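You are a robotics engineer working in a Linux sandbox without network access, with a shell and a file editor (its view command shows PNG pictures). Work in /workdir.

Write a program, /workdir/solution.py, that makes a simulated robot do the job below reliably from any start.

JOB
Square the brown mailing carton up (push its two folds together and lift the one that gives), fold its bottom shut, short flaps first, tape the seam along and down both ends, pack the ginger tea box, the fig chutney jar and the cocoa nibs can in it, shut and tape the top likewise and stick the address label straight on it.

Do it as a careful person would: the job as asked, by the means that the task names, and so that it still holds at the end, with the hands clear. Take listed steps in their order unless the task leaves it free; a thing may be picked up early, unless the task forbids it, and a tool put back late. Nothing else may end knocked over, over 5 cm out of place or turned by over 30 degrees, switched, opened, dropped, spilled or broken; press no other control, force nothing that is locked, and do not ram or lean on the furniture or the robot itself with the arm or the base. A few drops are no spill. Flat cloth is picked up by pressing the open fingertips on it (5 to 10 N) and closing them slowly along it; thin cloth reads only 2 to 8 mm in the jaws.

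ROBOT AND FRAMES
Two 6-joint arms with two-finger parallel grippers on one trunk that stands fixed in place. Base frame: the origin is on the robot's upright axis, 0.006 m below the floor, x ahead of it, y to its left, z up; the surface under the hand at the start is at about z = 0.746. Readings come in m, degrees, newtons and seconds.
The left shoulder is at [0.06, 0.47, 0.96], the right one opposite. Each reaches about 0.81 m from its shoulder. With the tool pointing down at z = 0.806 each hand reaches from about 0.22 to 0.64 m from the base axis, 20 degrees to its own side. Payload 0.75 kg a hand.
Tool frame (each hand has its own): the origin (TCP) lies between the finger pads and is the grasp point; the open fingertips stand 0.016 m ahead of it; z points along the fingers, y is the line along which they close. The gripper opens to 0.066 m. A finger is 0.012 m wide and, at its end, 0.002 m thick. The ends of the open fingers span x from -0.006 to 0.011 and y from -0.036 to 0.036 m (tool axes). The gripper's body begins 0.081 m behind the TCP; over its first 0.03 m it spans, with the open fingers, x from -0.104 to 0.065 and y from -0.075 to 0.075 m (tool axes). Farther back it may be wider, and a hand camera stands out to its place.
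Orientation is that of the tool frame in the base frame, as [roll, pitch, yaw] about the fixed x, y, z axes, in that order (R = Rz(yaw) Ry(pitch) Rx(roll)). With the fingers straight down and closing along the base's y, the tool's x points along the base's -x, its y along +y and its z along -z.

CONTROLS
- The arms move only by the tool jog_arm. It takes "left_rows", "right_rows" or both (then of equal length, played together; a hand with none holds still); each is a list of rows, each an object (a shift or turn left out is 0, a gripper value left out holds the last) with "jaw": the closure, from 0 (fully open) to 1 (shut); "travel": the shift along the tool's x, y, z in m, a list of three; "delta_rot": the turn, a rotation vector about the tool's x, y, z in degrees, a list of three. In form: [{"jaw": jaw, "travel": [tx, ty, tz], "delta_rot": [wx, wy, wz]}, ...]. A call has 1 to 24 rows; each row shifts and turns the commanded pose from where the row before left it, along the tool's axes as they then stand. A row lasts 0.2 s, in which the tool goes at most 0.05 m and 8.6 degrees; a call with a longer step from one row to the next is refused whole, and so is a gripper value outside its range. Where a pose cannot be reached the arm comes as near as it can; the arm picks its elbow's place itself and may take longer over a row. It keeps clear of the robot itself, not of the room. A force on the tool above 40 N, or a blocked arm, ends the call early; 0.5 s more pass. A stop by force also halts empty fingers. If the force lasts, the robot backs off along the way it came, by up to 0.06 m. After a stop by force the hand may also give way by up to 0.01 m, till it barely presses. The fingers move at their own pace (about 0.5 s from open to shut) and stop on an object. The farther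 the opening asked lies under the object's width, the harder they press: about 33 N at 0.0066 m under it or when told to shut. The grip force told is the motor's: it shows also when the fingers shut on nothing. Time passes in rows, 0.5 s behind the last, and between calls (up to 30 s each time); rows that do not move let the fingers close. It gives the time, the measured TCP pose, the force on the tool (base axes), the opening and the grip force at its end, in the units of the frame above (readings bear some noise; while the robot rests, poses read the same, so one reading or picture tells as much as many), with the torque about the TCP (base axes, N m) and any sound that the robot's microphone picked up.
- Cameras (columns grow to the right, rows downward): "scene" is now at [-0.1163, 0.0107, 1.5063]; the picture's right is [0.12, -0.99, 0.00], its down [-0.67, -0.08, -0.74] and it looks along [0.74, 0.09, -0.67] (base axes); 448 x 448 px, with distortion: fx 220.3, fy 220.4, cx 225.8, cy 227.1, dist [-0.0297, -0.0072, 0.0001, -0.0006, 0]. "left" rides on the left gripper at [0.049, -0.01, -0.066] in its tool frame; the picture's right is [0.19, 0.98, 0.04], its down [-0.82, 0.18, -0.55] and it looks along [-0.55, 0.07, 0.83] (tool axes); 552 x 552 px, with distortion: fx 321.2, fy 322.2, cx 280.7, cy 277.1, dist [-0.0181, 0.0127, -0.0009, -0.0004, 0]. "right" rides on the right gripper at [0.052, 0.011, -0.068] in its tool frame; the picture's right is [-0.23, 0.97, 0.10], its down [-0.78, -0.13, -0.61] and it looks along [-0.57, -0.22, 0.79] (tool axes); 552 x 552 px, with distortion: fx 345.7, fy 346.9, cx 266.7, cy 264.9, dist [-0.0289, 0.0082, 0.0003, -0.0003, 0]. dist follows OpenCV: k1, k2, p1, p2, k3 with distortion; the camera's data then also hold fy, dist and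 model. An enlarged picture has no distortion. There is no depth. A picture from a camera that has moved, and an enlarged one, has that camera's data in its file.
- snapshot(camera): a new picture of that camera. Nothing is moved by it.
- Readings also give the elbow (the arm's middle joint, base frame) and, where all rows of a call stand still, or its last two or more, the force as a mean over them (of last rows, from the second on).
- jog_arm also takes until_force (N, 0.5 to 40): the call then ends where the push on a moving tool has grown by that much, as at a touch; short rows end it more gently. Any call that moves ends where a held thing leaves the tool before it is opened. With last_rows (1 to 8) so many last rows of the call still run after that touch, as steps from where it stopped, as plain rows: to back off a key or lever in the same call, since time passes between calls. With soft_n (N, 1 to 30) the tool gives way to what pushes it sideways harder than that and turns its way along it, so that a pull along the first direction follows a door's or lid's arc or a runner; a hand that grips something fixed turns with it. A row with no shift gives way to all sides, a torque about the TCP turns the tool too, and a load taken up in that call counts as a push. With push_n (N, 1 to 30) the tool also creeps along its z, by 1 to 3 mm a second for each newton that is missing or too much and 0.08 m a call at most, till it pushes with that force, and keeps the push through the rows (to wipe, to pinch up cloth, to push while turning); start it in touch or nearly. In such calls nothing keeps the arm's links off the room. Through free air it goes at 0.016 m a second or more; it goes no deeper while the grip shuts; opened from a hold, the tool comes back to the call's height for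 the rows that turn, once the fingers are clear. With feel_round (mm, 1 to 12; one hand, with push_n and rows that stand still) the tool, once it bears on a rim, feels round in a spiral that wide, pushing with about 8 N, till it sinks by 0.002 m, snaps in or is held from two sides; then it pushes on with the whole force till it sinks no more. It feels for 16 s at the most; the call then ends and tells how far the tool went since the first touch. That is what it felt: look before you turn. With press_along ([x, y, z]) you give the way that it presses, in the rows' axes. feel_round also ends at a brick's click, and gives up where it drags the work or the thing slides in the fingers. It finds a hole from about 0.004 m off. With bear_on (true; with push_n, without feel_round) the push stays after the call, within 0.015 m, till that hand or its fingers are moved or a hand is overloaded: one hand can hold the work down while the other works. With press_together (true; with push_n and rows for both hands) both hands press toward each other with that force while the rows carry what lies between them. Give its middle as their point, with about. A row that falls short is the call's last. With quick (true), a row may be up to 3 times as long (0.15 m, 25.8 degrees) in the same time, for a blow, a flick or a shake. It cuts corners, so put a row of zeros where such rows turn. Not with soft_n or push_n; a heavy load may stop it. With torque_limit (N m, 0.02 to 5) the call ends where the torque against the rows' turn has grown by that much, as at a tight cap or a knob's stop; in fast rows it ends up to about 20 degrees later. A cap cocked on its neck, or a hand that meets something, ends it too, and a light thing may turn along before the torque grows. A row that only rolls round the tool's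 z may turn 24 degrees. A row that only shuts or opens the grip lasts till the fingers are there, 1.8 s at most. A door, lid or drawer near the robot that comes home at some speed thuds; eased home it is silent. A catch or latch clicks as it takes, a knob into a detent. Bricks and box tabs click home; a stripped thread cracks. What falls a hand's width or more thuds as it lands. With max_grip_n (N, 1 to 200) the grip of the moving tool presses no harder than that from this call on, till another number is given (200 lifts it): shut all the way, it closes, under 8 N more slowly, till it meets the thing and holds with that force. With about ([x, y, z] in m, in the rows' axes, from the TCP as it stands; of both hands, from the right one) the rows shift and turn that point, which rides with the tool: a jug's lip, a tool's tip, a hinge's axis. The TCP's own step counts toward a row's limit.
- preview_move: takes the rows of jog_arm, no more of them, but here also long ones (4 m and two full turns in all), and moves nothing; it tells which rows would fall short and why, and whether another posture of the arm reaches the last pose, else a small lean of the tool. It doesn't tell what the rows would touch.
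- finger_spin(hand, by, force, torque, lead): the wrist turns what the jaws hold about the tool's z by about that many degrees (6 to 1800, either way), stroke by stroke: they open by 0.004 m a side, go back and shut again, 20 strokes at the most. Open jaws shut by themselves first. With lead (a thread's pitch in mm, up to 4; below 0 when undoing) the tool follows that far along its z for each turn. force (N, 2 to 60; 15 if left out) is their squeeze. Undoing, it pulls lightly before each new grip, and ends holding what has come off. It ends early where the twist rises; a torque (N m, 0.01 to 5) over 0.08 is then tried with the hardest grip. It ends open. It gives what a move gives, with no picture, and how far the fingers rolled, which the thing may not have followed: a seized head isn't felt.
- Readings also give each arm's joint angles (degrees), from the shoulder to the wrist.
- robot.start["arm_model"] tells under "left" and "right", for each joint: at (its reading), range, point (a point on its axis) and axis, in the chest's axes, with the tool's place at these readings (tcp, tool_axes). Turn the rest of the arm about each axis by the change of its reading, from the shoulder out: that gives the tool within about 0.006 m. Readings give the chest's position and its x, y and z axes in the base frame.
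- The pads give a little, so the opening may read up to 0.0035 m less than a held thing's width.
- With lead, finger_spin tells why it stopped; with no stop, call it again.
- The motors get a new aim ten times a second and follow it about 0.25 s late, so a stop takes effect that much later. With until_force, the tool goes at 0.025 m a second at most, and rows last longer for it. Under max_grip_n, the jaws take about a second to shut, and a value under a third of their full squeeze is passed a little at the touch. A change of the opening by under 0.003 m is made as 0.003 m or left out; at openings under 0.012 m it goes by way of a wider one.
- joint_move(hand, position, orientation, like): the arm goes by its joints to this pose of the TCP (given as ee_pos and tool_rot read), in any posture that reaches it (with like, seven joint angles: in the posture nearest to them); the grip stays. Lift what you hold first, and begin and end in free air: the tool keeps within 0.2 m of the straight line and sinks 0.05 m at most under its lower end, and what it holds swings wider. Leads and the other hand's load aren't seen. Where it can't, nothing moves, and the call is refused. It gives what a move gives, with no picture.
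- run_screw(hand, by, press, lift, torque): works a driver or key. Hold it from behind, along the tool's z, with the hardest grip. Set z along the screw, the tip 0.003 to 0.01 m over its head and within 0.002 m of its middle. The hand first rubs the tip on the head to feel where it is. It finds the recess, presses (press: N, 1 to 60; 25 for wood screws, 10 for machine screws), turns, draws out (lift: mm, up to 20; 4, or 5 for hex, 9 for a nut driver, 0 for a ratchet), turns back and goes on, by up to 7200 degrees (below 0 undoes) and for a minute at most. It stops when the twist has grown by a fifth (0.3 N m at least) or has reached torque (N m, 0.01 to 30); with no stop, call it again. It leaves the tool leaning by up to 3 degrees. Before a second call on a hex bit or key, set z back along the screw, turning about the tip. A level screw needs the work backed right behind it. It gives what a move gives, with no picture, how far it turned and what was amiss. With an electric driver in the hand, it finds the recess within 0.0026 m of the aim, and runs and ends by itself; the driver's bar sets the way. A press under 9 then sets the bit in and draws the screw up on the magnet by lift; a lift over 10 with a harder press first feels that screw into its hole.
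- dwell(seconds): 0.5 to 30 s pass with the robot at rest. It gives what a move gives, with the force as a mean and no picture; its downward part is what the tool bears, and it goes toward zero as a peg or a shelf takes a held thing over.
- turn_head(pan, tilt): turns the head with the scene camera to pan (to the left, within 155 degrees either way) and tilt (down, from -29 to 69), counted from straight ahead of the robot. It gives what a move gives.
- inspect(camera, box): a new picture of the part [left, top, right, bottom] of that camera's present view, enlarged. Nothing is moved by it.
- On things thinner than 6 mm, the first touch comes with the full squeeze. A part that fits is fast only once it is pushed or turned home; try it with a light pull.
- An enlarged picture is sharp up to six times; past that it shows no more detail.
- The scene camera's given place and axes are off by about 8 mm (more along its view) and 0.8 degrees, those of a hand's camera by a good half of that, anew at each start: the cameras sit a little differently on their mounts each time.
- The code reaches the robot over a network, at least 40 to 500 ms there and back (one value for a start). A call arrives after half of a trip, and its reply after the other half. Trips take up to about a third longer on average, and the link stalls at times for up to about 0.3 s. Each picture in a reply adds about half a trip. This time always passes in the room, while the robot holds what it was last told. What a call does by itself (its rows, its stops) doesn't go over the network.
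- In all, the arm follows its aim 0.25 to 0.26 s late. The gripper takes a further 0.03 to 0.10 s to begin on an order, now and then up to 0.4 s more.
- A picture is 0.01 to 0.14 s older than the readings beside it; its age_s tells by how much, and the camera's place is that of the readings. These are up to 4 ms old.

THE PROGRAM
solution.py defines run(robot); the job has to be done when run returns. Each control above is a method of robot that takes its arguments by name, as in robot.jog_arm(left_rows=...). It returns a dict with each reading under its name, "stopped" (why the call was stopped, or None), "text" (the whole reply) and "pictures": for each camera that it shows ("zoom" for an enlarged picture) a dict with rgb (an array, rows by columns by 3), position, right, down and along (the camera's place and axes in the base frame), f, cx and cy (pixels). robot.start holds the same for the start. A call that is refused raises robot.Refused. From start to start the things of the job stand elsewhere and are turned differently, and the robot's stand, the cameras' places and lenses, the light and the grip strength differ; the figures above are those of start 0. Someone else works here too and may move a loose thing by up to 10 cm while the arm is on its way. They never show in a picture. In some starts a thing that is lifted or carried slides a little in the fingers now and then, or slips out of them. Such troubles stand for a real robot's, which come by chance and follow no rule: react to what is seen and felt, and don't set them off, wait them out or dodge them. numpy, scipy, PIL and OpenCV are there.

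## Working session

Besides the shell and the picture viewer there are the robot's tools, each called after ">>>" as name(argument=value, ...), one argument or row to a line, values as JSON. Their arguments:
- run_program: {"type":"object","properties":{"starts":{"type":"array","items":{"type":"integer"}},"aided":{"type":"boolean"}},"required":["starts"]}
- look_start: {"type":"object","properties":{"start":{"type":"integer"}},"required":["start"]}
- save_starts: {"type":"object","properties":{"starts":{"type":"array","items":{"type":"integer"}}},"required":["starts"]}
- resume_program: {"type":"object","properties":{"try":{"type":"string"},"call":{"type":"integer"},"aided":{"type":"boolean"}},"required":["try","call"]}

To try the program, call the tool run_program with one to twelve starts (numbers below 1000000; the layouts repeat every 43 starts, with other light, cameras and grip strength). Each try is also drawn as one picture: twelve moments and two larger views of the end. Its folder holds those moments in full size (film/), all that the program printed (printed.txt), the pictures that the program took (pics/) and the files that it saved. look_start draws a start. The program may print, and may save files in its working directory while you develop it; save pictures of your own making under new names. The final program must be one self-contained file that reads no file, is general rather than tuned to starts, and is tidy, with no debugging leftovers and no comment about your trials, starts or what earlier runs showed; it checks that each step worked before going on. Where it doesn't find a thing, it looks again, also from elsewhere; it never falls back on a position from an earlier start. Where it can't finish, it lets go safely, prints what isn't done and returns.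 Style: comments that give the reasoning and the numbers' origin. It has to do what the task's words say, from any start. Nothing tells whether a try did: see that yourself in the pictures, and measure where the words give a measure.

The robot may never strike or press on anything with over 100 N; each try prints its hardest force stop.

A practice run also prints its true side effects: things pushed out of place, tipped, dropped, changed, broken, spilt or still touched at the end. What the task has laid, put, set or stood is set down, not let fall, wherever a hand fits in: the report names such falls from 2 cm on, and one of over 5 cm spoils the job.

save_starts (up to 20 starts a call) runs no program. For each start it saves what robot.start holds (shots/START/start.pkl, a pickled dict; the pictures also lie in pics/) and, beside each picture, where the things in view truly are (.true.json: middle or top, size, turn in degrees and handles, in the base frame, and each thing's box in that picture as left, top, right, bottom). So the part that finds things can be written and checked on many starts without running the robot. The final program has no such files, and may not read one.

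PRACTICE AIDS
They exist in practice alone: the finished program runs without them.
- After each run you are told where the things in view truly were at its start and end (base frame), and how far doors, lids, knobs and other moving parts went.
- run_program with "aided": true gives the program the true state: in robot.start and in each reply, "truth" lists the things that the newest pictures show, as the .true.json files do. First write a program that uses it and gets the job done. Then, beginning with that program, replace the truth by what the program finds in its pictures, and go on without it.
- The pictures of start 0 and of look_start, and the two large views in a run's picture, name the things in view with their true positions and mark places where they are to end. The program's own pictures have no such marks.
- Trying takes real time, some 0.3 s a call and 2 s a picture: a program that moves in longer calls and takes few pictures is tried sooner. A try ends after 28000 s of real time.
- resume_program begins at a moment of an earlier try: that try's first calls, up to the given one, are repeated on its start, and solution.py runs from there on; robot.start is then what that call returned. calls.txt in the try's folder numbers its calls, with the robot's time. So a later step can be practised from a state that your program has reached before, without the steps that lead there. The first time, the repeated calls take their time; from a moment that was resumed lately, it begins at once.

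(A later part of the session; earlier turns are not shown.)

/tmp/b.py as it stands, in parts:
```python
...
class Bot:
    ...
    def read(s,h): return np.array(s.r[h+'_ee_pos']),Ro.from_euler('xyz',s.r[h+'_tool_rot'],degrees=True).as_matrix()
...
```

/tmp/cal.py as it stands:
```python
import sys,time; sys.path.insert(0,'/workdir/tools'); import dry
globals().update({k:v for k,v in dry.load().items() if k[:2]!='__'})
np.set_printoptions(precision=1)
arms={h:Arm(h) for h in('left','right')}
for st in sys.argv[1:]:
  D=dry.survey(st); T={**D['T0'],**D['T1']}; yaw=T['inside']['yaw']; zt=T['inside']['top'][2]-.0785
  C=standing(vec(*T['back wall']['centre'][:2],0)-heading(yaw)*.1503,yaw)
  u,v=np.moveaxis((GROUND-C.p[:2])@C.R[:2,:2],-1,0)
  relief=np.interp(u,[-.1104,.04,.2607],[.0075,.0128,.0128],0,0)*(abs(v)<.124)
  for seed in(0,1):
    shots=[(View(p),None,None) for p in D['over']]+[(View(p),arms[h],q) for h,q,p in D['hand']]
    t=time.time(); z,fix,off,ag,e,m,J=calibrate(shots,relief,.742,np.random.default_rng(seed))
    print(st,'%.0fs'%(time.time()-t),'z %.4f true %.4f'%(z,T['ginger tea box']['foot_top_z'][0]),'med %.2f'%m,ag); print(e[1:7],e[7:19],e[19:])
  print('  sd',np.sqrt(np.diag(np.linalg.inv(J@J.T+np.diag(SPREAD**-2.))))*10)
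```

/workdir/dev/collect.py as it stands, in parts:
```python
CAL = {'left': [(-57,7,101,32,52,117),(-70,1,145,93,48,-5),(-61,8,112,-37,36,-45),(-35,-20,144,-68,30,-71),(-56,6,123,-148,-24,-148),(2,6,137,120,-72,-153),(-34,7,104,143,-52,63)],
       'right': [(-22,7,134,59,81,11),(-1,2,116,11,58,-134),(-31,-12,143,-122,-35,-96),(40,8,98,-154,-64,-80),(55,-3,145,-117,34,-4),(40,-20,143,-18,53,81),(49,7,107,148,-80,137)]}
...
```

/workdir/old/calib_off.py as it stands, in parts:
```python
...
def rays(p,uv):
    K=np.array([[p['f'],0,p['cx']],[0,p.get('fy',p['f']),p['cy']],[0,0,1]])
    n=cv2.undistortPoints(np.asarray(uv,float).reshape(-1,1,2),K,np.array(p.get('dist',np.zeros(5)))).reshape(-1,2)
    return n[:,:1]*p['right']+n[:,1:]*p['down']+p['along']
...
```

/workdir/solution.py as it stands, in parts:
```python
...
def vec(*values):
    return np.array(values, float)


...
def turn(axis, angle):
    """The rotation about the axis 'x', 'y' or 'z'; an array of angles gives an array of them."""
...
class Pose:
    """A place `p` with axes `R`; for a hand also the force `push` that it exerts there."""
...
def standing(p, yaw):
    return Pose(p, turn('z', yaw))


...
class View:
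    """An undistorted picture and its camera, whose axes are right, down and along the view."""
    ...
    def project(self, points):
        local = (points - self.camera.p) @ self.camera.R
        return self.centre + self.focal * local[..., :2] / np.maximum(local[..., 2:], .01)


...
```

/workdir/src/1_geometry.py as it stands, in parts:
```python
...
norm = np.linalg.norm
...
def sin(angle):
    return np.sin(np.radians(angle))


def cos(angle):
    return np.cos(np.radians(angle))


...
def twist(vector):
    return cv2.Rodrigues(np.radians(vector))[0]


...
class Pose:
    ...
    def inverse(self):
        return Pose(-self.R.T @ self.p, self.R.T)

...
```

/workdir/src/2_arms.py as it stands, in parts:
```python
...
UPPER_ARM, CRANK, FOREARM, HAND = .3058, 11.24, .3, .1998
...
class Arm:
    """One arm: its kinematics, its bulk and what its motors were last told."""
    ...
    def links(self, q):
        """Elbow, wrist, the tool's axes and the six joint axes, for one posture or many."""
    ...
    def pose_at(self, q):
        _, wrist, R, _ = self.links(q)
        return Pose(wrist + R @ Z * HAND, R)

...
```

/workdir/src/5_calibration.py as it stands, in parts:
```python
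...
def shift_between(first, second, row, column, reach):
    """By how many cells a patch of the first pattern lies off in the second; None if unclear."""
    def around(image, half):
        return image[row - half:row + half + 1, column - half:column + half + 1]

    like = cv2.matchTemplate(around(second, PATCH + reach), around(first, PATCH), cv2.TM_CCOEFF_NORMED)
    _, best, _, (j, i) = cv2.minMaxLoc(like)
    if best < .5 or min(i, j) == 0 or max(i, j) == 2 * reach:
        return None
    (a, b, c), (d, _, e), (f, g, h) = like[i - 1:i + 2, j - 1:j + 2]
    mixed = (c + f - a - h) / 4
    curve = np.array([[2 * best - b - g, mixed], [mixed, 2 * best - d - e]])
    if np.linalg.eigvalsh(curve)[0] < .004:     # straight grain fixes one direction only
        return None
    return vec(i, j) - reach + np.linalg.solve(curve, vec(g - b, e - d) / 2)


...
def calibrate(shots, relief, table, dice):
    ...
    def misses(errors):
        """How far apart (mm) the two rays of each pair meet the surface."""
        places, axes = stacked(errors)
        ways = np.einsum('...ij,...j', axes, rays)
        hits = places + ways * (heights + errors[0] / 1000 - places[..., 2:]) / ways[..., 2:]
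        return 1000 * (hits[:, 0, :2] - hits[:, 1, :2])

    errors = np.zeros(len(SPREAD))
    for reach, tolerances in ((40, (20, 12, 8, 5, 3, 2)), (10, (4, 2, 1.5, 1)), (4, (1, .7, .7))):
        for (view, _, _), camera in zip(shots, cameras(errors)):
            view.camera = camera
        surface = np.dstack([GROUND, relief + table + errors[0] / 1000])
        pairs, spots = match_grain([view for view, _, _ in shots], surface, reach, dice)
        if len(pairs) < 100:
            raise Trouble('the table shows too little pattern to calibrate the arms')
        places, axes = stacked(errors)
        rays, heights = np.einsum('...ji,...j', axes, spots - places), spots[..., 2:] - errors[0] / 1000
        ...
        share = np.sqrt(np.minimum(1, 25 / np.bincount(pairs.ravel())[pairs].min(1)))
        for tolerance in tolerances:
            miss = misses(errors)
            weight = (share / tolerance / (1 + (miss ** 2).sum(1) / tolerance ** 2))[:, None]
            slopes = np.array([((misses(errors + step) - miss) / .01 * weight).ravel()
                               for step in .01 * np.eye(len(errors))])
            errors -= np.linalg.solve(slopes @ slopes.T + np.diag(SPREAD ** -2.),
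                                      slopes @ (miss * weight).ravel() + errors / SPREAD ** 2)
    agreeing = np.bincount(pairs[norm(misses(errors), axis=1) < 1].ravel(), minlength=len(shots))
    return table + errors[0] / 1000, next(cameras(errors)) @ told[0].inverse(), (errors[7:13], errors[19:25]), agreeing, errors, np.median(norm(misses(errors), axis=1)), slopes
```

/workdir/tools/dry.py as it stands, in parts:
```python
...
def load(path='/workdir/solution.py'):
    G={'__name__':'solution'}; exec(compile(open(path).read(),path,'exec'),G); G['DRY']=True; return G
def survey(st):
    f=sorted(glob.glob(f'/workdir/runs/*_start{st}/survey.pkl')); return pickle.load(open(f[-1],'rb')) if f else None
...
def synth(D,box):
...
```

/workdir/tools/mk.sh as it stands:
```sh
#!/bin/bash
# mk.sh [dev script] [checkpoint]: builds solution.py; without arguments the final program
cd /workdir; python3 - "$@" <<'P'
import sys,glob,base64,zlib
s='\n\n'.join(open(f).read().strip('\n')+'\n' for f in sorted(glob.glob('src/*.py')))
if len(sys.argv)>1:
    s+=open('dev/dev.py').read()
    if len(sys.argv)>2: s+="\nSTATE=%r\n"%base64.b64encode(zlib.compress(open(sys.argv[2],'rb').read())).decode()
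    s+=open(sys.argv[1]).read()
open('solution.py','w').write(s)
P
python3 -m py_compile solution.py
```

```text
truly, parts that move: brown mailing carton back wall turns from 90 (shut) to 0 (open) degrees: 178 at the start, 178 to 178 on the way, 178 at the end; brown mailing carton back bottom flap turns from 90 (shut) to 0 (open) degrees: 0 at the start, 0 to 0 on the way, 0 at the end; brown mailing carton back top flap turns from 90 (shut) to 0 (open) degrees: 0 at the start, 0 to 0 on the way, 0 at the end; brown mailing carton left wall turns from 90 (shut) to 0 (open) degrees: 2 at the start, 2 to 2 on the way, 2 at the end; brown mailing carton front bottom flap turns from 90 (shut) to 0 (open) degrees: 0 at the start, 0 to 0 on the way, 0 at the end; brown mailing carton front top flap turns from 90 (shut) to 0 (open) degrees: 0 at the start, 0 to 0 on the way, 0 at the end; brown mailing carton left bottom flap turns from 90 (shut) to 0 (open) degrees: 0 at the start, 0 to 0 on the way, 0 at the end; brown mailing carton left top flap turns from 90 (shut) to 0 (open) degrees: 0 at the start, 0 to 0 on the way, 0 at the end
t 152.2 tiles 24

start 51: the program ran to its end; ended at 162 s after 67 calls; force stops 0; side effects: none; picture: runs/052_start51/film.png
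truly, at the start (base frame, m): brown mailing carton middle [0.426, -0.286, 0.742], turned -87.0 degrees; ginger tea box middle [0.343, 0.043, 0.77], turned -103.0 degrees; brown mailing carton inside top [0.381, -0.288, 0.819], turned -87.0 degrees; fig chutney jar middle [0.429, -0.023, 0.773], turned -105.0 degrees; cocoa nibs can middle [0.422, 0.106, 0.778], turned -110.0 degrees; address label middle [0.543, -0.006, 0.816], turned -99.0 degrees; brown mailing carton back bottom flap middle [0.345, -0.44, 0.751], turned to 0.0 degrees (shut 90.0, open 0.0); brown mailing carton back wall middle [0.433, -0.435, 0.751], turned to 178.0 degrees (shut 90.0, open 0.0); brown mailing carton front bottom flap middle [0.337, -0.29, 0.742], turned to 0.0 degrees (shut 90.0, open 0.0); brown mailing carton left bottom flap middle [0.339, -0.255, 0.749], turned to 0.0 degrees (shut 90.0, open 0.0); brown mailing carton left wall middle [0.424, -0.25, 0.749], turned to 2.0 degrees (shut 90.0, open 0.0); brown mailing carton back top flap middle [0.522, -0.431, 0.751], turned to 0.0 degrees (shut 90.0, open 0.0); label feeder middle [0.569, -0.01, 0.778], turned -99.0 degrees; brown mailing carton front top flap middle [0.515, -0.281, 0.742], turned to 0.0 degrees (shut 90.0, open 0.0); brown mailing carton left top flap middle [0.509, -0.246, 0.749], turned to 0.0 degrees (shut 90.0, open 0.0); red tape gun middle [0.406, -0.642, 0.769], turned 1.0 degrees
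truly, at the end (base frame, m): brown mailing carton middle [0.426, -0.286, 0.742], turned -87.0 degrees; ginger tea box middle [0.343, 0.043, 0.77], turned -103.0 degrees; brown mailing carton inside top [0.381, -0.288, 0.819], turned -87.0 degrees; fig chutney jar middle [0.429, -0.023, 0.773], turned -105.0 degrees; cocoa nibs can middle [0.422, 0.106, 0.778], turned -110.0 degrees; address label middle [0.543, -0.006, 0.816], turned -99.0 degrees; red tape gun middle [0.406, -0.642, 0.769], turned 1.0 degrees; brown mailing carton right bottom flap middle [0.35, -0.475, 0.745], turned to -0.0 degrees (shut 90.0, open 0.0); brown mailing carton back bottom flap middle [0.345, -0.44, 0.751], turned to 0.0 degrees (shut 90.0, open 0.0); brown mailing carton back wall middle [0.433, -0.435, 0.751], turned to 178.0 degrees (shut 90.0, open 0.0)
truly, parts that move: brown mailing carton back bottom flap turns from 90 (shut) to 0 (open) degrees: 0 at the start, 0 to 0 on the way, 0 at the end; brown mailing carton back wall turns from 90 (shut) to 0 (open) degrees: 178 at the start, 178 to 178 on the way, 178 at the end; brown mailing carton front bottom flap turns from 90 (shut) to 0 (open) degrees: 0 at the start, 0 to 0 on the way, 0 at the end; brown mailing carton left bottom flap turns from 90 (shut) to 0 (open) degrees: 0 at the start, 0 to 0 on the way, 0 at the end; brown mailing carton left wall turns from 90 (shut) to 0 (open) degrees: 2 at the start, 2 to 2 on the way, 2 at the end; brown mailing carton back top flap turns from 90 (shut) to 0 (open) degrees: 0 at the start, 0 to 0 on the way, 0 at the end; brown mailing carton front top flap turns from 90 (shut) to 0 (open) degrees: 0 at the start, 0 to 0 on the way, 0 at the end; brown mailing carton left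 top flap turns from 90 (shut) to 0 (open) degrees: 0 at the start, 0 to 0 on the way, 0 at the end
t 161.2 tiles 15

start 9: the program ran to its end; ended at 141 s after 64 calls; force stops 0; side effects: none; picture: runs/052_start9/film.png
truly, at the start (base frame, m): brown mailing carton middle [0.479, -0.203, 0.749], turned -89.0 degrees; ginger tea box middle [0.266, 0.028, 0.778], turned 115.0 degrees; brown mailing carton inside top [0.434, -0.204, 0.826], turned -89.0 degrees; fig chutney jar middle [0.346, 0.07, 0.78], turned -51.0 degrees; cocoa nibs can middle [0.354, 0.16, 0.783], turned -92.0 degrees; address label middle [0.511, 0.117, 0.822], turned -47.0 degrees; label feeder middle [0.53, 0.135, 0.785], turned -47.0 degrees; brown mailing carton left bottom flap middle [0.393, -0.169, 0.755], turned to 0.0 degrees (shut 90.0, open 0.0); brown mailing carton front bottom flap middle [0.39, -0.205, 0.749], turned to 0.0 degrees (shut 90.0, open 0.0); brown mailing carton back bottom flap middle [0.393, -0.355, 0.758], turned to 0.0 degrees (shut 90.0, open 0.0); brown mailing carton left wall middle [0.478, -0.168, 0.755], turned to 2.0 degrees (shut 90.0, open 0.0); brown mailing carton back wall middle [0.482, -0.353, 0.758], turned to 178.0 degrees (shut 90.0, open 0.0); brown mailing carton left top flap middle [0.563, -0.166, 0.755], turned to 0.0 degrees (shut 90.0, open 0.0); brown mailing carton front top flap middle [0.567, -0.201, 0.749], turned to 0.0 degrees (shut 90.0, open 0.0); brown mailing carton back top flap middle [0.571, -0.351, 0.758], turned to 0.0 degrees (shut 90.0, open 0.0)
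truly, at the end (base frame, m): brown mailing carton middle [0.479, -0.203, 0.749], turned -89.0 degrees; ginger tea box middle [0.266, 0.028, 0.778], turned 115.0 degrees; brown mailing carton inside top [0.434, -0.204, 0.826], turned -89.0 degrees; fig chutney jar middle [0.346, 0.07, 0.78], turned -51.0 degrees; cocoa nibs can middle [0.354, 0.16, 0.783], turned -92.0 degrees; address label middle [0.511, 0.117, 0.822], turned -47.0 degrees; brown mailing carton right bottom flap middle [0.398, -0.39, 0.751], turned to -0.0 degrees (shut 90.0, open 0.0); red tape gun middle [0.545, -0.573, 0.776], turned 34.0 degrees
truly, parts that move: brown mailing carton left bottom flap turns from 90 (shut) to 0 (open) degrees: 0 at the start, 0 to 0 on the way, 0 at the end; brown mailing carton front bottom flap turns from 90 (shut) to 0 (open) degrees: 0 at the start, 0 to 0 on the way, 0 at the end; brown mailing carton back bottom flap turns from 90 (shut) to 0 (open) degrees: 0 at the start, 0 to 0 on the way, 0 at the end; brown mailing carton left wall turns from 90 (shut) to 0 (open) degrees: 2 at the start, 2 to 2 on the way, 2 at the end; brown mailing carton back wall turns from 90 (shut) to 0 (open) degrees: 178 at the start, 178 to 178 on the way, 178 at the end; brown mailing carton left top flap turns from 90 (shut) to 0 (open) degrees: 0 at the start, 0 to 0 on the way, 0 at the end; brown mailing carton front top flap turns from 90 (shut) to 0 (open) degrees: 0 at the start, 0 to 0 on the way, 0 at the end; brown mailing carton back top flap turns from 90 (shut) to 0 (open) degrees: 0 at the start, 0 to 0 on the way, 0 at the end
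t 140.6 tiles 12

start 96: the program ran to its end; ended at 148 s after 76 calls; force stops 0; side effects: none; picture: runs/052_start96/film.png
truly, at the start (base frame, m): brown mailing carton middle [0.456, -0.216, 0.75], turned -102.0 degrees; ginger tea box middle [0.284, -0.028, 0.778], turned -121.0 degrees; brown mailing carton inside top [0.412, -0.206, 0.827], turned -102.0 degrees; fig chutney jar middle [0.372, 0.014, 0.782], turned -98.0 degrees; cocoa nibs can middle [0.399, 0.091, 0.785], turned -113.0 degrees; address label middle [0.505, 0.065, 0.824], turned -98.0 degrees; label feeder middle [0.531, 0.062, 0.786], turned -98.0 degrees; brown mailing carton left bottom flap middle [0.38, -0.164, 0.757], turned to 0.0 degrees (shut 90.0, open 0.0); brown mailing carton front bottom flap middle [0.369, -0.197, 0.75], turned to 0.0 degrees (shut 90.0, open 0.0); brown mailing carton left wall middle [0.463, -0.181, 0.757], turned to 2.0 degrees (shut 90.0, open 0.0); brown mailing carton back bottom flap middle [0.338, -0.344, 0.76], turned to 0.0 degrees (shut 90.0, open 0.0); brown mailing carton back wall middle [0.425, -0.362, 0.76], turned to 178.0 degrees (shut 90.0, open 0.0); brown mailing carton left top flap middle [0.546, -0.199, 0.757], turned to 0.0 degrees (shut 90.0, open 0.0); brown mailing carton front top flap middle [0.543, -0.234, 0.75], turned to 0.0 degrees (shut 90.0, open 0.0); brown mailing carton back top flap middle [0.512, -0.381, 0.76], turned to 0.0 degrees (shut 90.0, open 0.0)
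truly, at the end (base frame, m): brown mailing carton middle [0.456, -0.216, 0.75], turned -102.0 degrees; ginger tea box middle [0.284, -0.028, 0.778], turned -121.0 degrees; brown mailing carton inside top [0.412, -0.206, 0.827], turned -102.0 degrees; fig chutney jar middle [0.372, 0.014, 0.782], turned -98.0 degrees; cocoa nibs can middle [0.399, 0.091, 0.785], turned -113.0 degrees; address label middle [0.505, 0.065, 0.824], turned -98.0 degrees; red tape gun middle [0.404, -0.594, 0.778], turned -29.0 degrees; brown mailing carton right bottom flap middle [0.335, -0.379, 0.753], turned to -0.0 degrees (shut 90.0, open 0.0)
truly, parts that move: brown mailing carton left bottom flap turns from 90 (shut) to 0 (open) degrees: 0 at the start, 0 to 0 on the way, 0 at the end; brown mailing carton front bottom flap turns from 90 (shut) to 0 (open) degrees: 0 at the start, 0 to 0 on the way, 0 at the end; brown mailing carton left wall turns from 90 (shut) to 0 (open) degrees: 2 at the start, 2 to 2 on the way, 2 at the end; brown mailing carton back bottom flap turns from 90 (shut) to 0 (open) degrees: 0 at the start, 0 to 0 on the way, 0 at the end; brown mailing carton back wall turns from 90 (shut) to 0 (open) degrees: 178 at the start, 178 to 178 on the way, 178 at the end; brown mailing carton left top flap turns from 90 (shut) to 0 (open) degrees: 0 at the start, 0 to 0 on the way, 0 at the end; brown mailing carton front top flap turns from 90 (shut) to 0 (open) degrees: 0 at the start, 0 to 0 on the way, 0 at the end; brown mailing carton back top flap turns from 90 (shut) to 0 (open) degrees: 0 at the start, 0 to 0 on the way, 0 at the end
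t 147.5 tiles 24

start 97: the program ran to its end; ended at 149 s after 67 calls; force stops 0; side effects: none; picture: runs/052_start97/film.png
truly, at the start (base frame, m): brown mailing carton middle [0.437, -0.247, 0.734], turned -74.0 degrees; ginger tea box middle [0.225, 0.112, 0.764], turned 127.0 degrees; brown mailing carton inside top [0.394, -0.26, 0.811], turned -74.0 degrees; fig chutney jar middle [0.325, 0.009, 0.765], turned -78.0 degrees; cocoa nibs can middle [0.31, 0.104, 0.765], turned -62.0 degrees; address label middle [0.443, 0.059, 0.807], turned -65.0 degrees; red tape gun middle [0.469, -0.569, 0.761], turned -49.0 degrees; brown mailing carton back wall middle [0.479, -0.391, 0.743], turned to 178.0 degrees (shut 90.0, open 0.0); label feeder middle [0.467, 0.07, 0.769], turned -65.0 degrees; brown mailing carton back bottom flap middle [0.394, -0.416, 0.742], turned to 0.4 degrees (shut 90.0, open 0.0); brown mailing carton back top flap middle [0.564, -0.366, 0.743], turned to 0.0 degrees (shut 90.0, open 0.0); brown mailing carton left wall middle [0.427, -0.214, 0.74], turned to 2.0 degrees (shut 90.0, open 0.0); brown mailing carton front bottom flap middle [0.352, -0.273, 0.734], turned to 0.0 degrees (shut 90.0, open 0.0); brown mailing carton left bottom flap middle [0.345, -0.238, 0.74], turned to 0.0 degrees (shut 90.0, open 0.0); brown mailing carton front top flap middle [0.522, -0.222, 0.734], turned to 0.0 degrees (shut 90.0, open 0.0); brown mailing carton left top flap middle [0.508, -0.19, 0.74], turned to 0.0 degrees (shut 90.0, open 0.0)
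truly, at the end (base frame, m): brown mailing carton middle [0.437, -0.247, 0.734], turned -74.0 degrees; ginger tea box middle [0.225, 0.112, 0.764], turned 127.0 degrees; brown mailing carton inside top [0.394, -0.26, 0.811], turned -74.0 degrees; fig chutney jar middle [0.325, 0.009, 0.765], turned -78.0 degrees; cocoa nibs can middle [0.31, 0.104, 0.765], turned -62.0 degrees; address label middle [0.443, 0.059, 0.807], turned -65.0 degrees; red tape gun middle [0.469, -0.569, 0.761], turned -49.0 degrees; brown mailing carton back bottom flap middle [0.394, -0.416, 0.742], turned to 0.4 degrees (shut 90.0, open 0.0)
truly, parts that move: brown mailing carton back wall turns from 90 (shut) to 0 (open) degrees: 178 at the start, 178 to 178 on the way, 178 at the end; brown mailing carton back bottom flap turns from 90 (shut) to 0 (open) degrees: 0.4 at the start, 0.4 to 0.4 on the way, 0.4 at the end; brown mailing carton back top flap turns from 90 (shut) to 0 (open) degrees: 0 at the start, 0 to 0 on the way, 0 at the end; brown mailing carton left wall turns from 90 (shut) to 0 (open) degrees: 2 at the start, 2 to 2 on the way, 2 at the end; brown mailing carton front bottom flap turns from 90 (shut) to 0 (open) degrees: 0 at the start, 0 to 0 on the way, 0 at the end; brown mailing carton left bottom flap turns from 90 (shut) to 0 (open) degrees: 0 at the start, 0 to 0 on the way, 0 at the end; brown mailing carton front top flap turns from 90 (shut) to 0 (open) degrees: 0 at the start, 0 to 0 on the way, 0 at the end; brown mailing carton left top flap turns from 90 (shut) to 0 (open) degrees: 0 at the start, 0 to 0 on the way, 0 at the end
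t 148.8 tiles 15

start 55: the program ran to its end; ended at 140 s after 67 calls; force stops 0; side effects: none; picture: runs/052_start55/film.png
truly, at the start (base frame, m): ginger tea box middle [0.256, -0.047, 0.764], turned -100.0 degrees; brown mailing carton inside top [0.32, -0.299, 0.811], turned -117.0 degrees; fig chutney jar middle [0.384, -0.118, 0.766], turned -83.0 degrees; cocoa nibs can middle [0.393, 0.036, 0.767], turned -140.0 degrees; address label middle [0.536, -0.073, 0.808], turned -88.0 degrees; brown mailing carton back top flap middle [0.37, -0.493, 0.743], turned to 0.0 degrees (shut 90.0, open 0.0); label feeder middle [0.562, -0.072, 0.77], turned -88.0 degrees; brown mailing carton back wall middle [0.291, -0.453, 0.743], turned to 178.0 degrees (shut 90.0, open 0.0); brown mailing carton front top flap middle [0.438, -0.36, 0.734], turned to 0.0 degrees (shut 90.0, open 0.0); brown mailing carton left top flap middle [0.451, -0.327, 0.741], turned to 0.0 degrees (shut 90.0, open 0.0); brown mailing carton left wall middle [0.375, -0.288, 0.741], turned to 2.0 degrees (shut 90.0, open 0.0); brown mailing carton left bottom flap middle [0.3, -0.249, 0.741], turned to 0.0 degrees (shut 90.0, open 0.0); brown mailing carton back bottom flap middle [0.212, -0.412, 0.743], turned to 0.0 degrees (shut 90.0, open 0.0); carton leaflet middle [0.669, -0.396, 0.865], turned -106.0 degrees; brown mailing carton front bottom flap middle [0.28, -0.279, 0.734], turned to 0.0 degrees (shut 90.0, open 0.0); red tape gun middle [0.334, -0.728, 0.762], turned -10.0 degrees
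truly, at the end (base frame, m): ginger tea box middle [0.256, -0.047, 0.764], turned -100.0 degrees; brown mailing carton inside top [0.32, -0.299, 0.811], turned -117.0 degrees; fig chutney jar middle [0.384, -0.118, 0.766], turned -83.0 degrees; cocoa nibs can middle [0.393, 0.036, 0.767], turned -140.0 degrees; address label middle [0.536, -0.073, 0.808], turned -88.0 degrees; red tape gun middle [0.334, -0.728, 0.762], turned -10.0 degrees; brown mailing carton right top flap middle [0.35, -0.523, 0.737], turned to -0.0 degrees (shut 90.0, open 0.0); brown mailing carton right wall middle [0.274, -0.484, 0.737], turned to 2.0 degrees (shut 90.0, open 0.0); brown mailing carton back top flap middle [0.37, -0.493, 0.743], turned to 0.0 degrees (shut 90.0, open 0.0); brown mailing carton back wall middle [0.291, -0.453, 0.743], turned to 178.0 degrees (shut 90.0, open 0.0); brown mailing carton back bottom flap middle [0.212, -0.412, 0.743], turned to 0.0 degrees (shut 90.0, open 0.0)
truly, parts that move: brown mailing carton back top flap turns from 90 (shut) to 0 (open) degrees: 0 at the start, 0 to 0 on the way, 0 at the end; brown mailing carton back wall turns from 90 (shut) to 0 (open) degrees: 178 at the start, 178 to 178 on the way, 178 at the end; brown mailing carton front top flap turns from 90 (shut) to 0 (open) degrees: 0 at the start, 0 to 0 on the way, 0 at the end; brown mailing carton left top flap turns from 90 (shut) to 0 (open) degrees: 0 at the start, 0 to 0 on the way, 0 at the end; brown mailing carton left wall turns from 90 (shut) to 0 (open) degrees: 2 at the start, 2 to 2 on the way, 2 at the end; brown mailing carton left bottom flap turns from 90 (shut) to 0 (open) degrees: 0 at the start, 0 to 0 on the way, 0 at the end; brown mailing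 carton back bottom flap turns from 90 (shut) to 0 (open) degrees: 0 at the start, 0 to 0 on the way, 0 at the end; brown mailing carton front bottom flap turns from 90 (shut) to 0 (open) degrees: 0 at the start, 0 to 0 on the way, 0 at the end
t 139.8 tiles 15
```

```bash
cd /workdir && stat -c '%y' solution.py runs/052_start43/film.png runs/052_start55/film.png | cut -c12-19; sed -i 's/for seed in(0,1)/for seed in(0,)/; /print(.  sd/d; s/; print(e\[1:7\].*$/; pickle.dump((z,fix.p,fix.R,off),open(f"\/tmp\/cal{st}.pkl","wb"))/; s/^import sys,time/import sys,time,pickle/' /tmp/cal.py; sed -i 's/,ag)/,ag[3:10].sum(),(ag[3:10]>30).sum(),ag[10:].sum(),(ag[10:]>30).sum(),e[7:13],e[19:25])/' /tmp/cal.py; (python3 /tmp/cal.py 16 2 43 44 89 90 91 > /tmp/o1 & python3 /tmp/cal.py 92 93 51 9 96 97 55 >/tmp/o2; wait); cat /tmp/o1 /tmp/o2
cat > tools/lab.py <<'E'
import sys,time,pickle; sys.path.insert(0,'/workdir/tools'); import dry
globals().update({k:v for k,v in dry.load().items() if k[:2]!='__'})
ALL='16 2 43 44 89 90 91 92 93 51 9 96 97 55'.split()
def cal(st):
    z,p,R,off=pickle.load(open(f'/tmp/cal{st}.pkl','rb')); return z,Pose(p,R)
def zoom(D,fix,P,r):
    w=View(D['scene'],fix); u,v=w.project(P); h=w.focal*r/((P-w.camera.p)@w.camera.R[:,2]); return View(dry.synth(D,[u-h,v-h,u+h,v+h]),fix)
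def sheet(ims,cols,size=None,out='/tmp/m.png'):
    ims=[cv2.resize(i,(size,size),interpolation=cv2.INTER_AREA) if size else i for i in ims]; ims+=[0*ims[0]]*(-len(ims)%cols)
    cv2.imwrite(out,np.vstack([np.hstack(ims[i:i+cols]) for i in range(0,len(ims),cols)])[...,::-1])
def plane(view,F,half,n=448,tick=.02):
    a=np.linspace(-half,half,n); G=np.stack([*np.meshgrid(a,-a),np.zeros((n,n))],-1)
    im=cv2.remap(view.rgb,view.project(F@G).astype(np.float32),None,1)
    for x in np.arange(-20,21)*tick:
        for y in np.arange(-20,21)*tick: cv2.circle(im,(round((x+half)/2/half*(n-1)),round((half-y)/2/half*(n-1))),3 if x==y==0 else 1,(0,255,0),-1)
    return im
E
cat > /tmp/v.py <<'E'
exec(open('/workdir/tools/lab.py').read())
ims=[]
for st in('93','55'):
    D=dry.survey(st); z,fix=cal(st); T=D['T1']
    for n,h,r in(('red tape gun',.054,.17),('label feeder',.075,.112),('leaflet',0,.28)):
        F=standing(vec(*T[n]['centre'][:2],z+h),T[n]['yaw']); print(n,T[n]['size'],T[n]['foot_top_z'])
        if n=='leaflet': F=F@Pose((0,0,.1325),turn('x',54))
        ims.append(plane(zoom(D,fix,F.p,r*1.2),F,r,560,.05 if n=='leaflet' else .02))
sheet(ims,3)
E
python3 /tmp/v.py
```

```text
20:15:04
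00:00:00
00:00:00
16 11s z 0.7371 true 0.7370 med 0.59 2594 7 4059 7 [-1.1  0.4 -0.7  2.6 -0.6  0.2] [ 0.4 -0.  -0.  -2.  -0.5 -2.2]
2 9s z 0.7466 true 0.7470 med 0.56 1613 7 3171 7 [ 0.4 -0.1  0.3 -2.6 -1.   0.2] [ 0.3  0.4 -0.4 -2.1  1.9  2.1]
43 9s z 0.7462 true 0.7460 med 0.39 2065 7 3172 7 [-1.4  0.4 -0.8  2.9 -1.2  1. ] [-1.2 -0.3  0.1  1.9  0.1  2.7]
44 10s z 0.7430 true 0.7420 med 0.62 2019 7 3177 7 [-0.2  0.1  0.1  3.8  1.2 -2.1] [ 0.1  0.2 -0.6  2.4 -1.9 -2.3]
89 10s z 0.7467 true 0.7440 med 0.95 1982 7 131 2 [-1.   0.1 -0.8  1.8  0.9 -2.7] [-0.6 -0.2 -0.2  2.6  2.8  0.3]
90 10s z 0.7429 true 0.7440 med 0.58 2179 7 3173 7 [-1.1  0.3 -0.3  2.3 -1.1  0.7] [ 0.6  0.   0.1 -2.4 -0.1  0.3]
91 10s z 0.7379 true 0.7390 med 0.67 2369 7 2865 7 [ 1.4 -0.2  0.1 -4.2  0.9  1.3] [-0.   0.2  0.1  0.5 -0.1 -1.5]
92 10s z 0.7401 true 0.7410 med 0.46 2990 7 3343 7 [-0.4  0.2  0.1  2.4  0.3 -0.3] [ 1.4  0.4 -0.3 -2.9 -1.1 -1. ]
93 11s z 0.7456 true 0.7470 med 0.60 2565 7 3517 7 [-0.9 -0.   0.3  2.8  0.4 -0.6] [ 0.4 -0.3  0.7 -1.1 -0.4  1.1]
51 10s z 0.7370 true 0.7400 med 0.49 1904 7 91 2 [ 0.8 -0.1  0.6 -2.9 -0.  -1.2] [-0.2  0.7  0.7 -1.5 -2.1  0.6]
9 11s z 0.7468 true 0.7470 med 0.83 1513 7 3477 7 [-1.1  0.1  0.1  3.5 -2.   1.9] [-0.5  0.1 -0.3  1.  -0.1 -3.2]
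96 10s z 0.7489 true 0.7490 med 0.60 2321 7 3948 7 [ 0.2  0.1 -0.1  0.4 -0.9 -1.6] [ 0.4  0.4 -0.6 -0.5 -1.3  3.7]
97 9s z 0.7329 true 0.7320 med 0.42 1875 7 3926 7 [-0.1 -0.1 -0.   1.1  0.2 -1.6] [-0.1 -0.1 -0.1  1.2 -0.8  0.1]
55 10s z 0.7329 true 0.7330 med 0.52 2542 7 3354 7 [-1.1  0.4 -0.3  4.8 -1.2 -0.4] [-0.2  0.2 -0.6  1.8 -1.9 -4.2]
red tape gun [0.307, 0.125, 0.058] [0.747, 0.805]
label feeder [0.12, 0.118, 0.075] [0.747, 0.822]
leaflet [0.42, 0.193, 0.265] [0.747, 1.012]
red tape gun [0.307, 0.125, 0.058] [0.733, 0.791]
label feeder [0.12, 0.118, 0.075] [0.733, 0.808]
leaflet [0.42, 0.193, 0.265] [0.733, 0.998]
```

View /tmp/m.png

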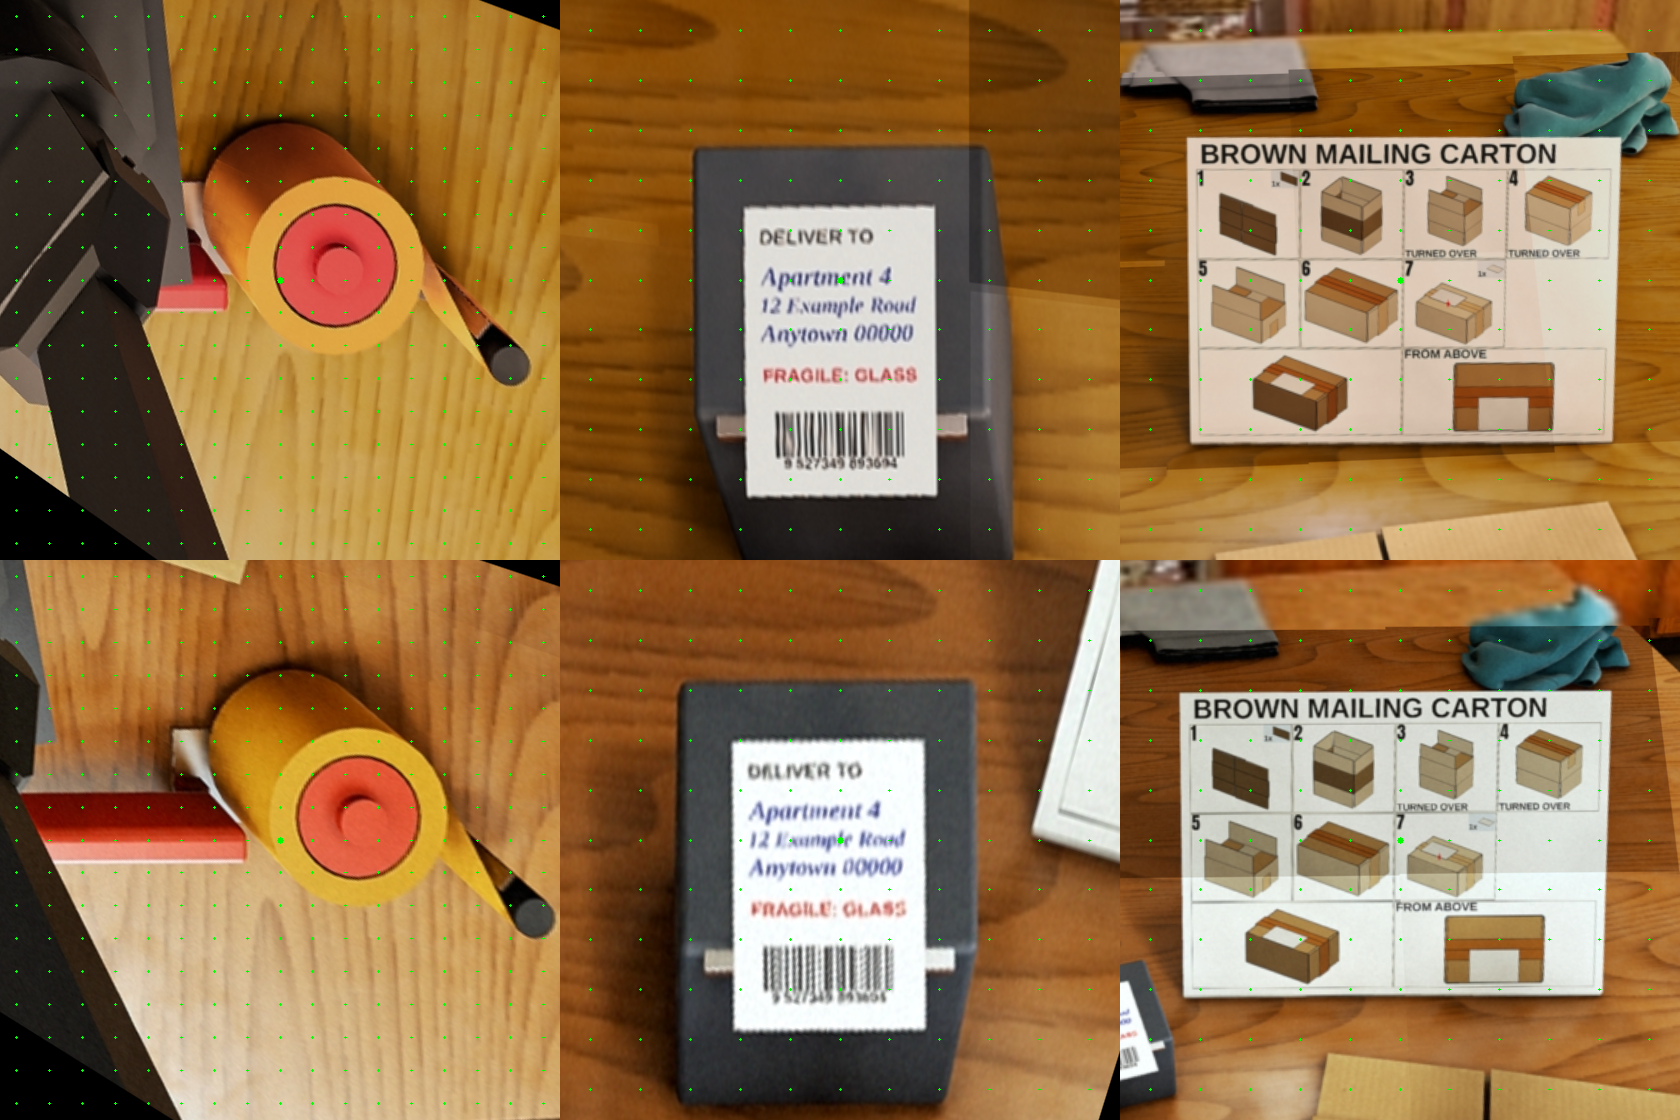

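```bash
cd /workdir && cat > /tmp/v.py <<'E'
exec(open('/workdir/tools/lab.py').read())
ims=[]
for st in('89','51'):
    D=dry.survey(st); ims+=[p['rgb'] for h,q,p in D['hand'][7:]]+[D['over'][1]['rgb']]
sheet(ims,8,230)
E
python3 /tmp/v.py
```

```text
(no output)
```

View /tmp/m.png

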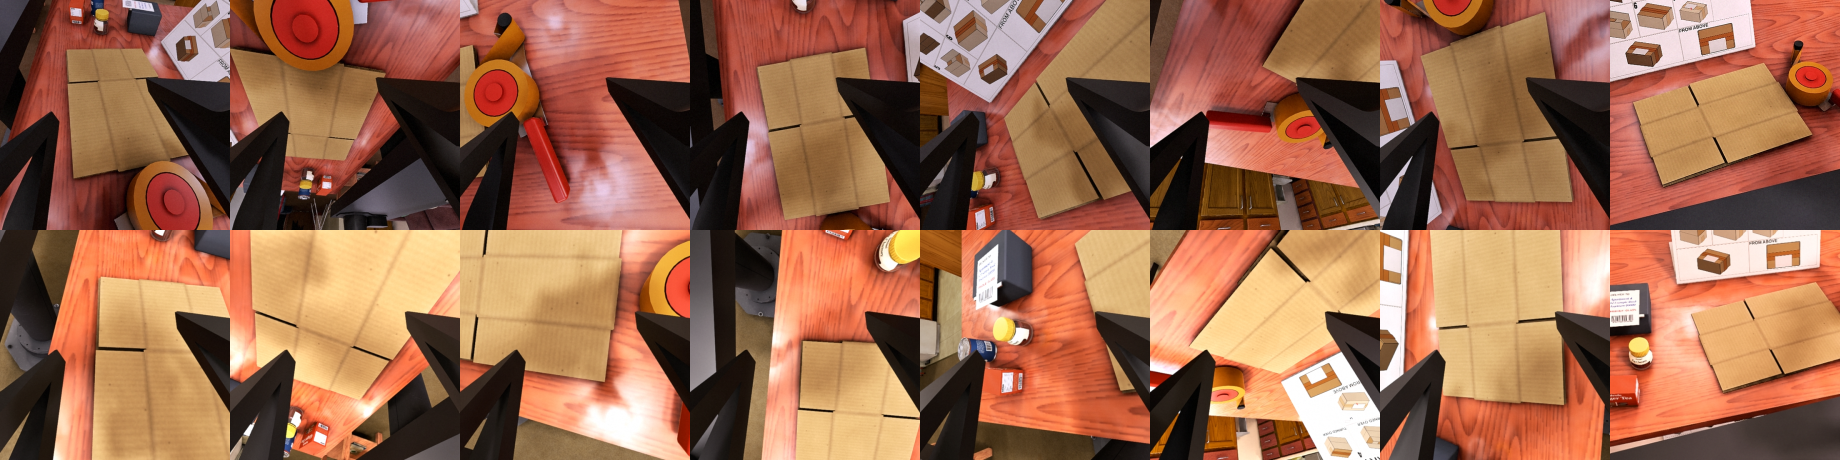

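```bash
cd /workdir && python3 - <<'E'
s=open('src/5_calibration.py').read()
s=s.replace("""    if np.linalg.eigvalsh(curve)[0] < .004:     # straight grain fixes one direction only
        return None
""","""    rival = cv2.circle(like, (j, i), 4, 0, -1).max()
    # Straight grain fixes one direction only, and the carton's flutes repeat.
    if np.linalg.eigvalsh(curve)[0] < .004 or rival > best - .05:
        return None
""").replace("((40, (20, 12, 8, 5, 3, 2)), (10, (4, 2, 1.5, 1)), (4, (1, .7, .7)))","((45, (30, 20, 12, 8, 5, 3)), (25, (10, 6, 4, 2, 1.5)), (5, (1, .7, .7)))")
s=s.replace("    agreeing = ","    globals()['MM']=(pairs,rays,heights,[(c.p,c.R) for c in told])\n    agreeing = ")
open('src/5_calibration.py','w').write(s)
E
tools/mk.sh dev/collect.py; sed -i 's/; pickle.dump((z,fix/; pickle.dump(calibrate.__globals__["MM"],open(f"\/tmp\/mm{st}.pkl","wb")); pickle.dump((z,fix/' /tmp/cal.py;  (python3 /tmp/cal.py 16 2 43 44 89 90 91 > /tmp/o1 & python3 /tmp/cal.py 92 93 51 9 96 97 55 >/tmp/o2; wait); cat /tmp/o1 /tmp/o2 | grep -E '^(89|51|9|55) '
cat > /tmp/ba.py <<'E'
exec(open('/workdir/tools/lab.py').read())
np.set_printoptions(precision=1)
arms={h:Arm(h) for h in('left','right')}
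CALQ=CAL
n=56
def hand(a,q,x,sl):
    e,w,R,ax=a.links(q); e=e-a.shoulder; w=w-a.shoulder
    g=vec(*[k@np.cross(e*1.6*(j<=1)+(w-e)*1.2*(j<=2)+R@(Z*.05-X*.008),-Z) for j,k in enumerate(ax)])/vec(1,.6,.4,.05,.05,.01)
    q=q+x[:6]+np.r_[0,x[12:17]]*g+np.r_[0,0,0,x[31:34]]*np.tanh(g*10)+x[34:40]*sin(q)+x[40:46]*cos(q)+x[50:56]*sl; s=x[19:25]
    R=twist(x[28:31])@turn('z',q[0])@turn('x',s[0]); e=a.shoulder+x[25:28]/1000+R@turn('y',q[1]+CRANK)@Z*(UPPER_ARM+x[17]/1000)
    R=R@turn('y',q[1])@turn('z',s[1])@turn('x',s[2])@turn('y',q[2])@turn('x',s[3]); w=e+R@Z*(FOREARM+x[18]/1000)
    R=R@turn('z',q[3])@turn('x',s[4])@turn('y',q[4])@turn('x',s[5])@turn('z',q[5])
    return Pose(w+R@Z*HAND,R)
def res(x):
    C=[];K=[]
    for (p,R),s in zip(told,S):
        c=Pose(p,R)
        if s is None: C.append(c@Pose(x[1:4]/1000,twist(x[4:7]))); K.append(x[7:11])
        else:
            y=x[13:13+n] if s[0]=='left' else x[13+n:]; a=arms[s[0]]
            C.append(hand(a,s[1],y,s[2])@s[3]@c@Pose(y[6:9]/1000,twist(y[9:12]))); K.append(y[46:50])
    K=np.array(K)[pairs]/100; r=rays/rays[...,2:]; r[...,:2]=r[...,:2]*(1+K[...,:1]+K[...,1:2]*(r[...,:2]**2).sum(-1,keepdims=True))+K[...,2:]
    O=np.array([c.p for c in C])[pairs]; d=np.einsum('...ij,...j',np.array([c.R for c in C])[pairs],r)
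    rel=heights-.742; h=O+d*(heights+(x[0]+x[11]*(rel>.003)+x[12]*(rel>.003)*(rel-.01)/.003)/1000-O[...,2:])/d[...,2:]
    return 1000*(h[:,0,:2]-h[:,1,:2])
base=np.zeros(n); base[:12]=[.7,.7,.7,2.5,1.2,2,4,4,4,.4,.4,.4]
V=[('base',slice(0,0),0),('carton',slice(0,0),0),('scenek',slice(0,0),0),('flex',slice(12,17),.5),('len',slice(17,19),3),('skew',slice(19,25),.5),('mount',slice(25,31),[3,3,3,.5,.5,.5]),('lash',slice(31,34),.5),('sin',slice(34,46),.5),('lens',slice(46,50),1),('dir',slice(50,56),.3)]
out={v[0]:[] for v in V}; par={v[0]:[] for v in V}
for st in sys.argv[1:]:
    D=dry.survey(st); pairs,rays,heights,told=pickle.load(open(f'/tmp/mm{st}.pkl','rb'))
    S=[None]*3+[(h,q,[l for l in D['log'] if l[1]==h and np.abs(l[3]-q).max()<.5][-1][4],arms[h].pose_at(q).inverse()) for h,q,p in D['hand']]
    share=np.sqrt(np.minimum(1,25/np.bincount(pairs.ravel())[pairs].min(1))); x0=np.zeros(13+2*n)
    for name,sl,v in V:
        s=base.copy(); s[sl]=v; sg=np.r_[10,8,8,8,.6,.6,.6,[name=='scenek']*4,[3*(name=='carton')]*2,s,s]; x=x0.copy(); fr=np.nonzero(sg)[0]
        for sc in ([20,5,2,1,.7] if name=='base' else [.7,.7]):
            r=res(x); w=share/(1+(r**2).sum(1)/sc**2)/sc
            J=np.array([((res(x+1e-2*np.eye(len(x))[k])-r)/1e-2*w[:,None]).ravel() for k in fr]).T
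            x[fr]-=np.linalg.solve(J.T@J+np.diag(1/sg[fr]**2),J.T@(r*w[:,None]).ravel()+x[fr]/sg[fr]**2)
        if name=='base': x0=x
        out[name].append(100*np.median(norm(res(x),axis=1))); par[name].append(x[11:13] if name=='carton' else x[7:11] if name=='scenek' else np.r_[x[13:13+n][sl],x[13+n:][sl]])
for k in out: print(k,np.round(out[k]),*(par[k][:3] if k in('carton','lens','scenek') else []))
E
(python3 /tmp/ba.py 16 55 93 >/tmp/o1 & python3 /tmp/ba.py 9 89 91 > /tmp/o2; wait); cat /tmp/o1 /tmp/o2
```

```text
89 9s z 0.7463 true 0.7440 med 0.88 2056 7 2426 7 [-1.4  0.1 -0.9  1.8  0.9 -2.7] [-1.9 -0.5 -0.2  3.2  4.   1.5]
51 9s z 0.7411 true 0.7400 med 0.85 1192 7 2282 7 [ 2.2 -0.8  0.9 -2.9 -0.1 -1.1] [ 2.3  0.5 -0.7 -4.1 -3.7 -0.6]
9 10s z 0.7466 true 0.7470 med 0.78 1215 7 3094 7 [-1.1  0.1  0.1  3.5 -2.   1.9] [-0.4  0.1 -0.3  1.  -0.1 -3.1]
55 9s z 0.7329 true 0.7330 med 0.48 1809 7 3094 7 [-1.1  0.4 -0.3  4.8 -1.2 -0.4] [-0.2  0.2 -0.6  1.8 -1.9 -4.2]
base [58. 51. 55.]
carton [55. 48. 52.] [-0.1 -0.1] [ 0.1 -0.1] [-0.4 -0.1]
scenek [53. 48. 53.] [-0.1 -0.6  0.3  0. ] [ 0.  -0.3 -0.1 -0.1] [ 0.2 -0.3  0.3 -0.3]
flex [38. 44. 42.]
len [42. 48. 43.]
skew [48. 39. 52.]
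mount [33. 44. 30.]
lash [51. 46. 50.]
sin [34. 36. 41.]
lens [55. 48. 52.] [ 0.2  0.1 -0.1  0.2  0.   0.1  0.  -0. ] [-0.3 -0.1  0.  -0.2  0.1  0.   0.1  0.2] [-0.2 -0.2 -0.2  0.3 -0.2  0.2  0.4  0.1]
dir [39. 43. 44.]
base [ 76. 243.  68.]
carton [ 77. 123.  65.] [ 0.  -0.1] [-0.1 -0.4] [-0.3  0.1]
scenek [ 75. 134.  67.] [-0.3 -0.4  0.2  0. ] [ 0.5  0.2  0.1 -0.4] [-0.6  0.1 -0.   0.4]
flex [ 58. 128.  52.]
len [ 74. 143.  50.]
skew [53. 94. 55.]
mount [68. 95. 45.]
lash [ 67. 132.  59.]
sin [ 44. 106.  42.]
lens [ 73. 131.  62.] [-0.5  0.1  0.2 -0.2  0.4  0.3 -0.   0.4] [-0.3  0.1  0.1 -0.1 -0.1 -0.3  0.2  0.2] [ 0.1  0.1  0.   0.3 -0.5 -0.1  0.1  0.3]
dir [54. 90. 44.]
```

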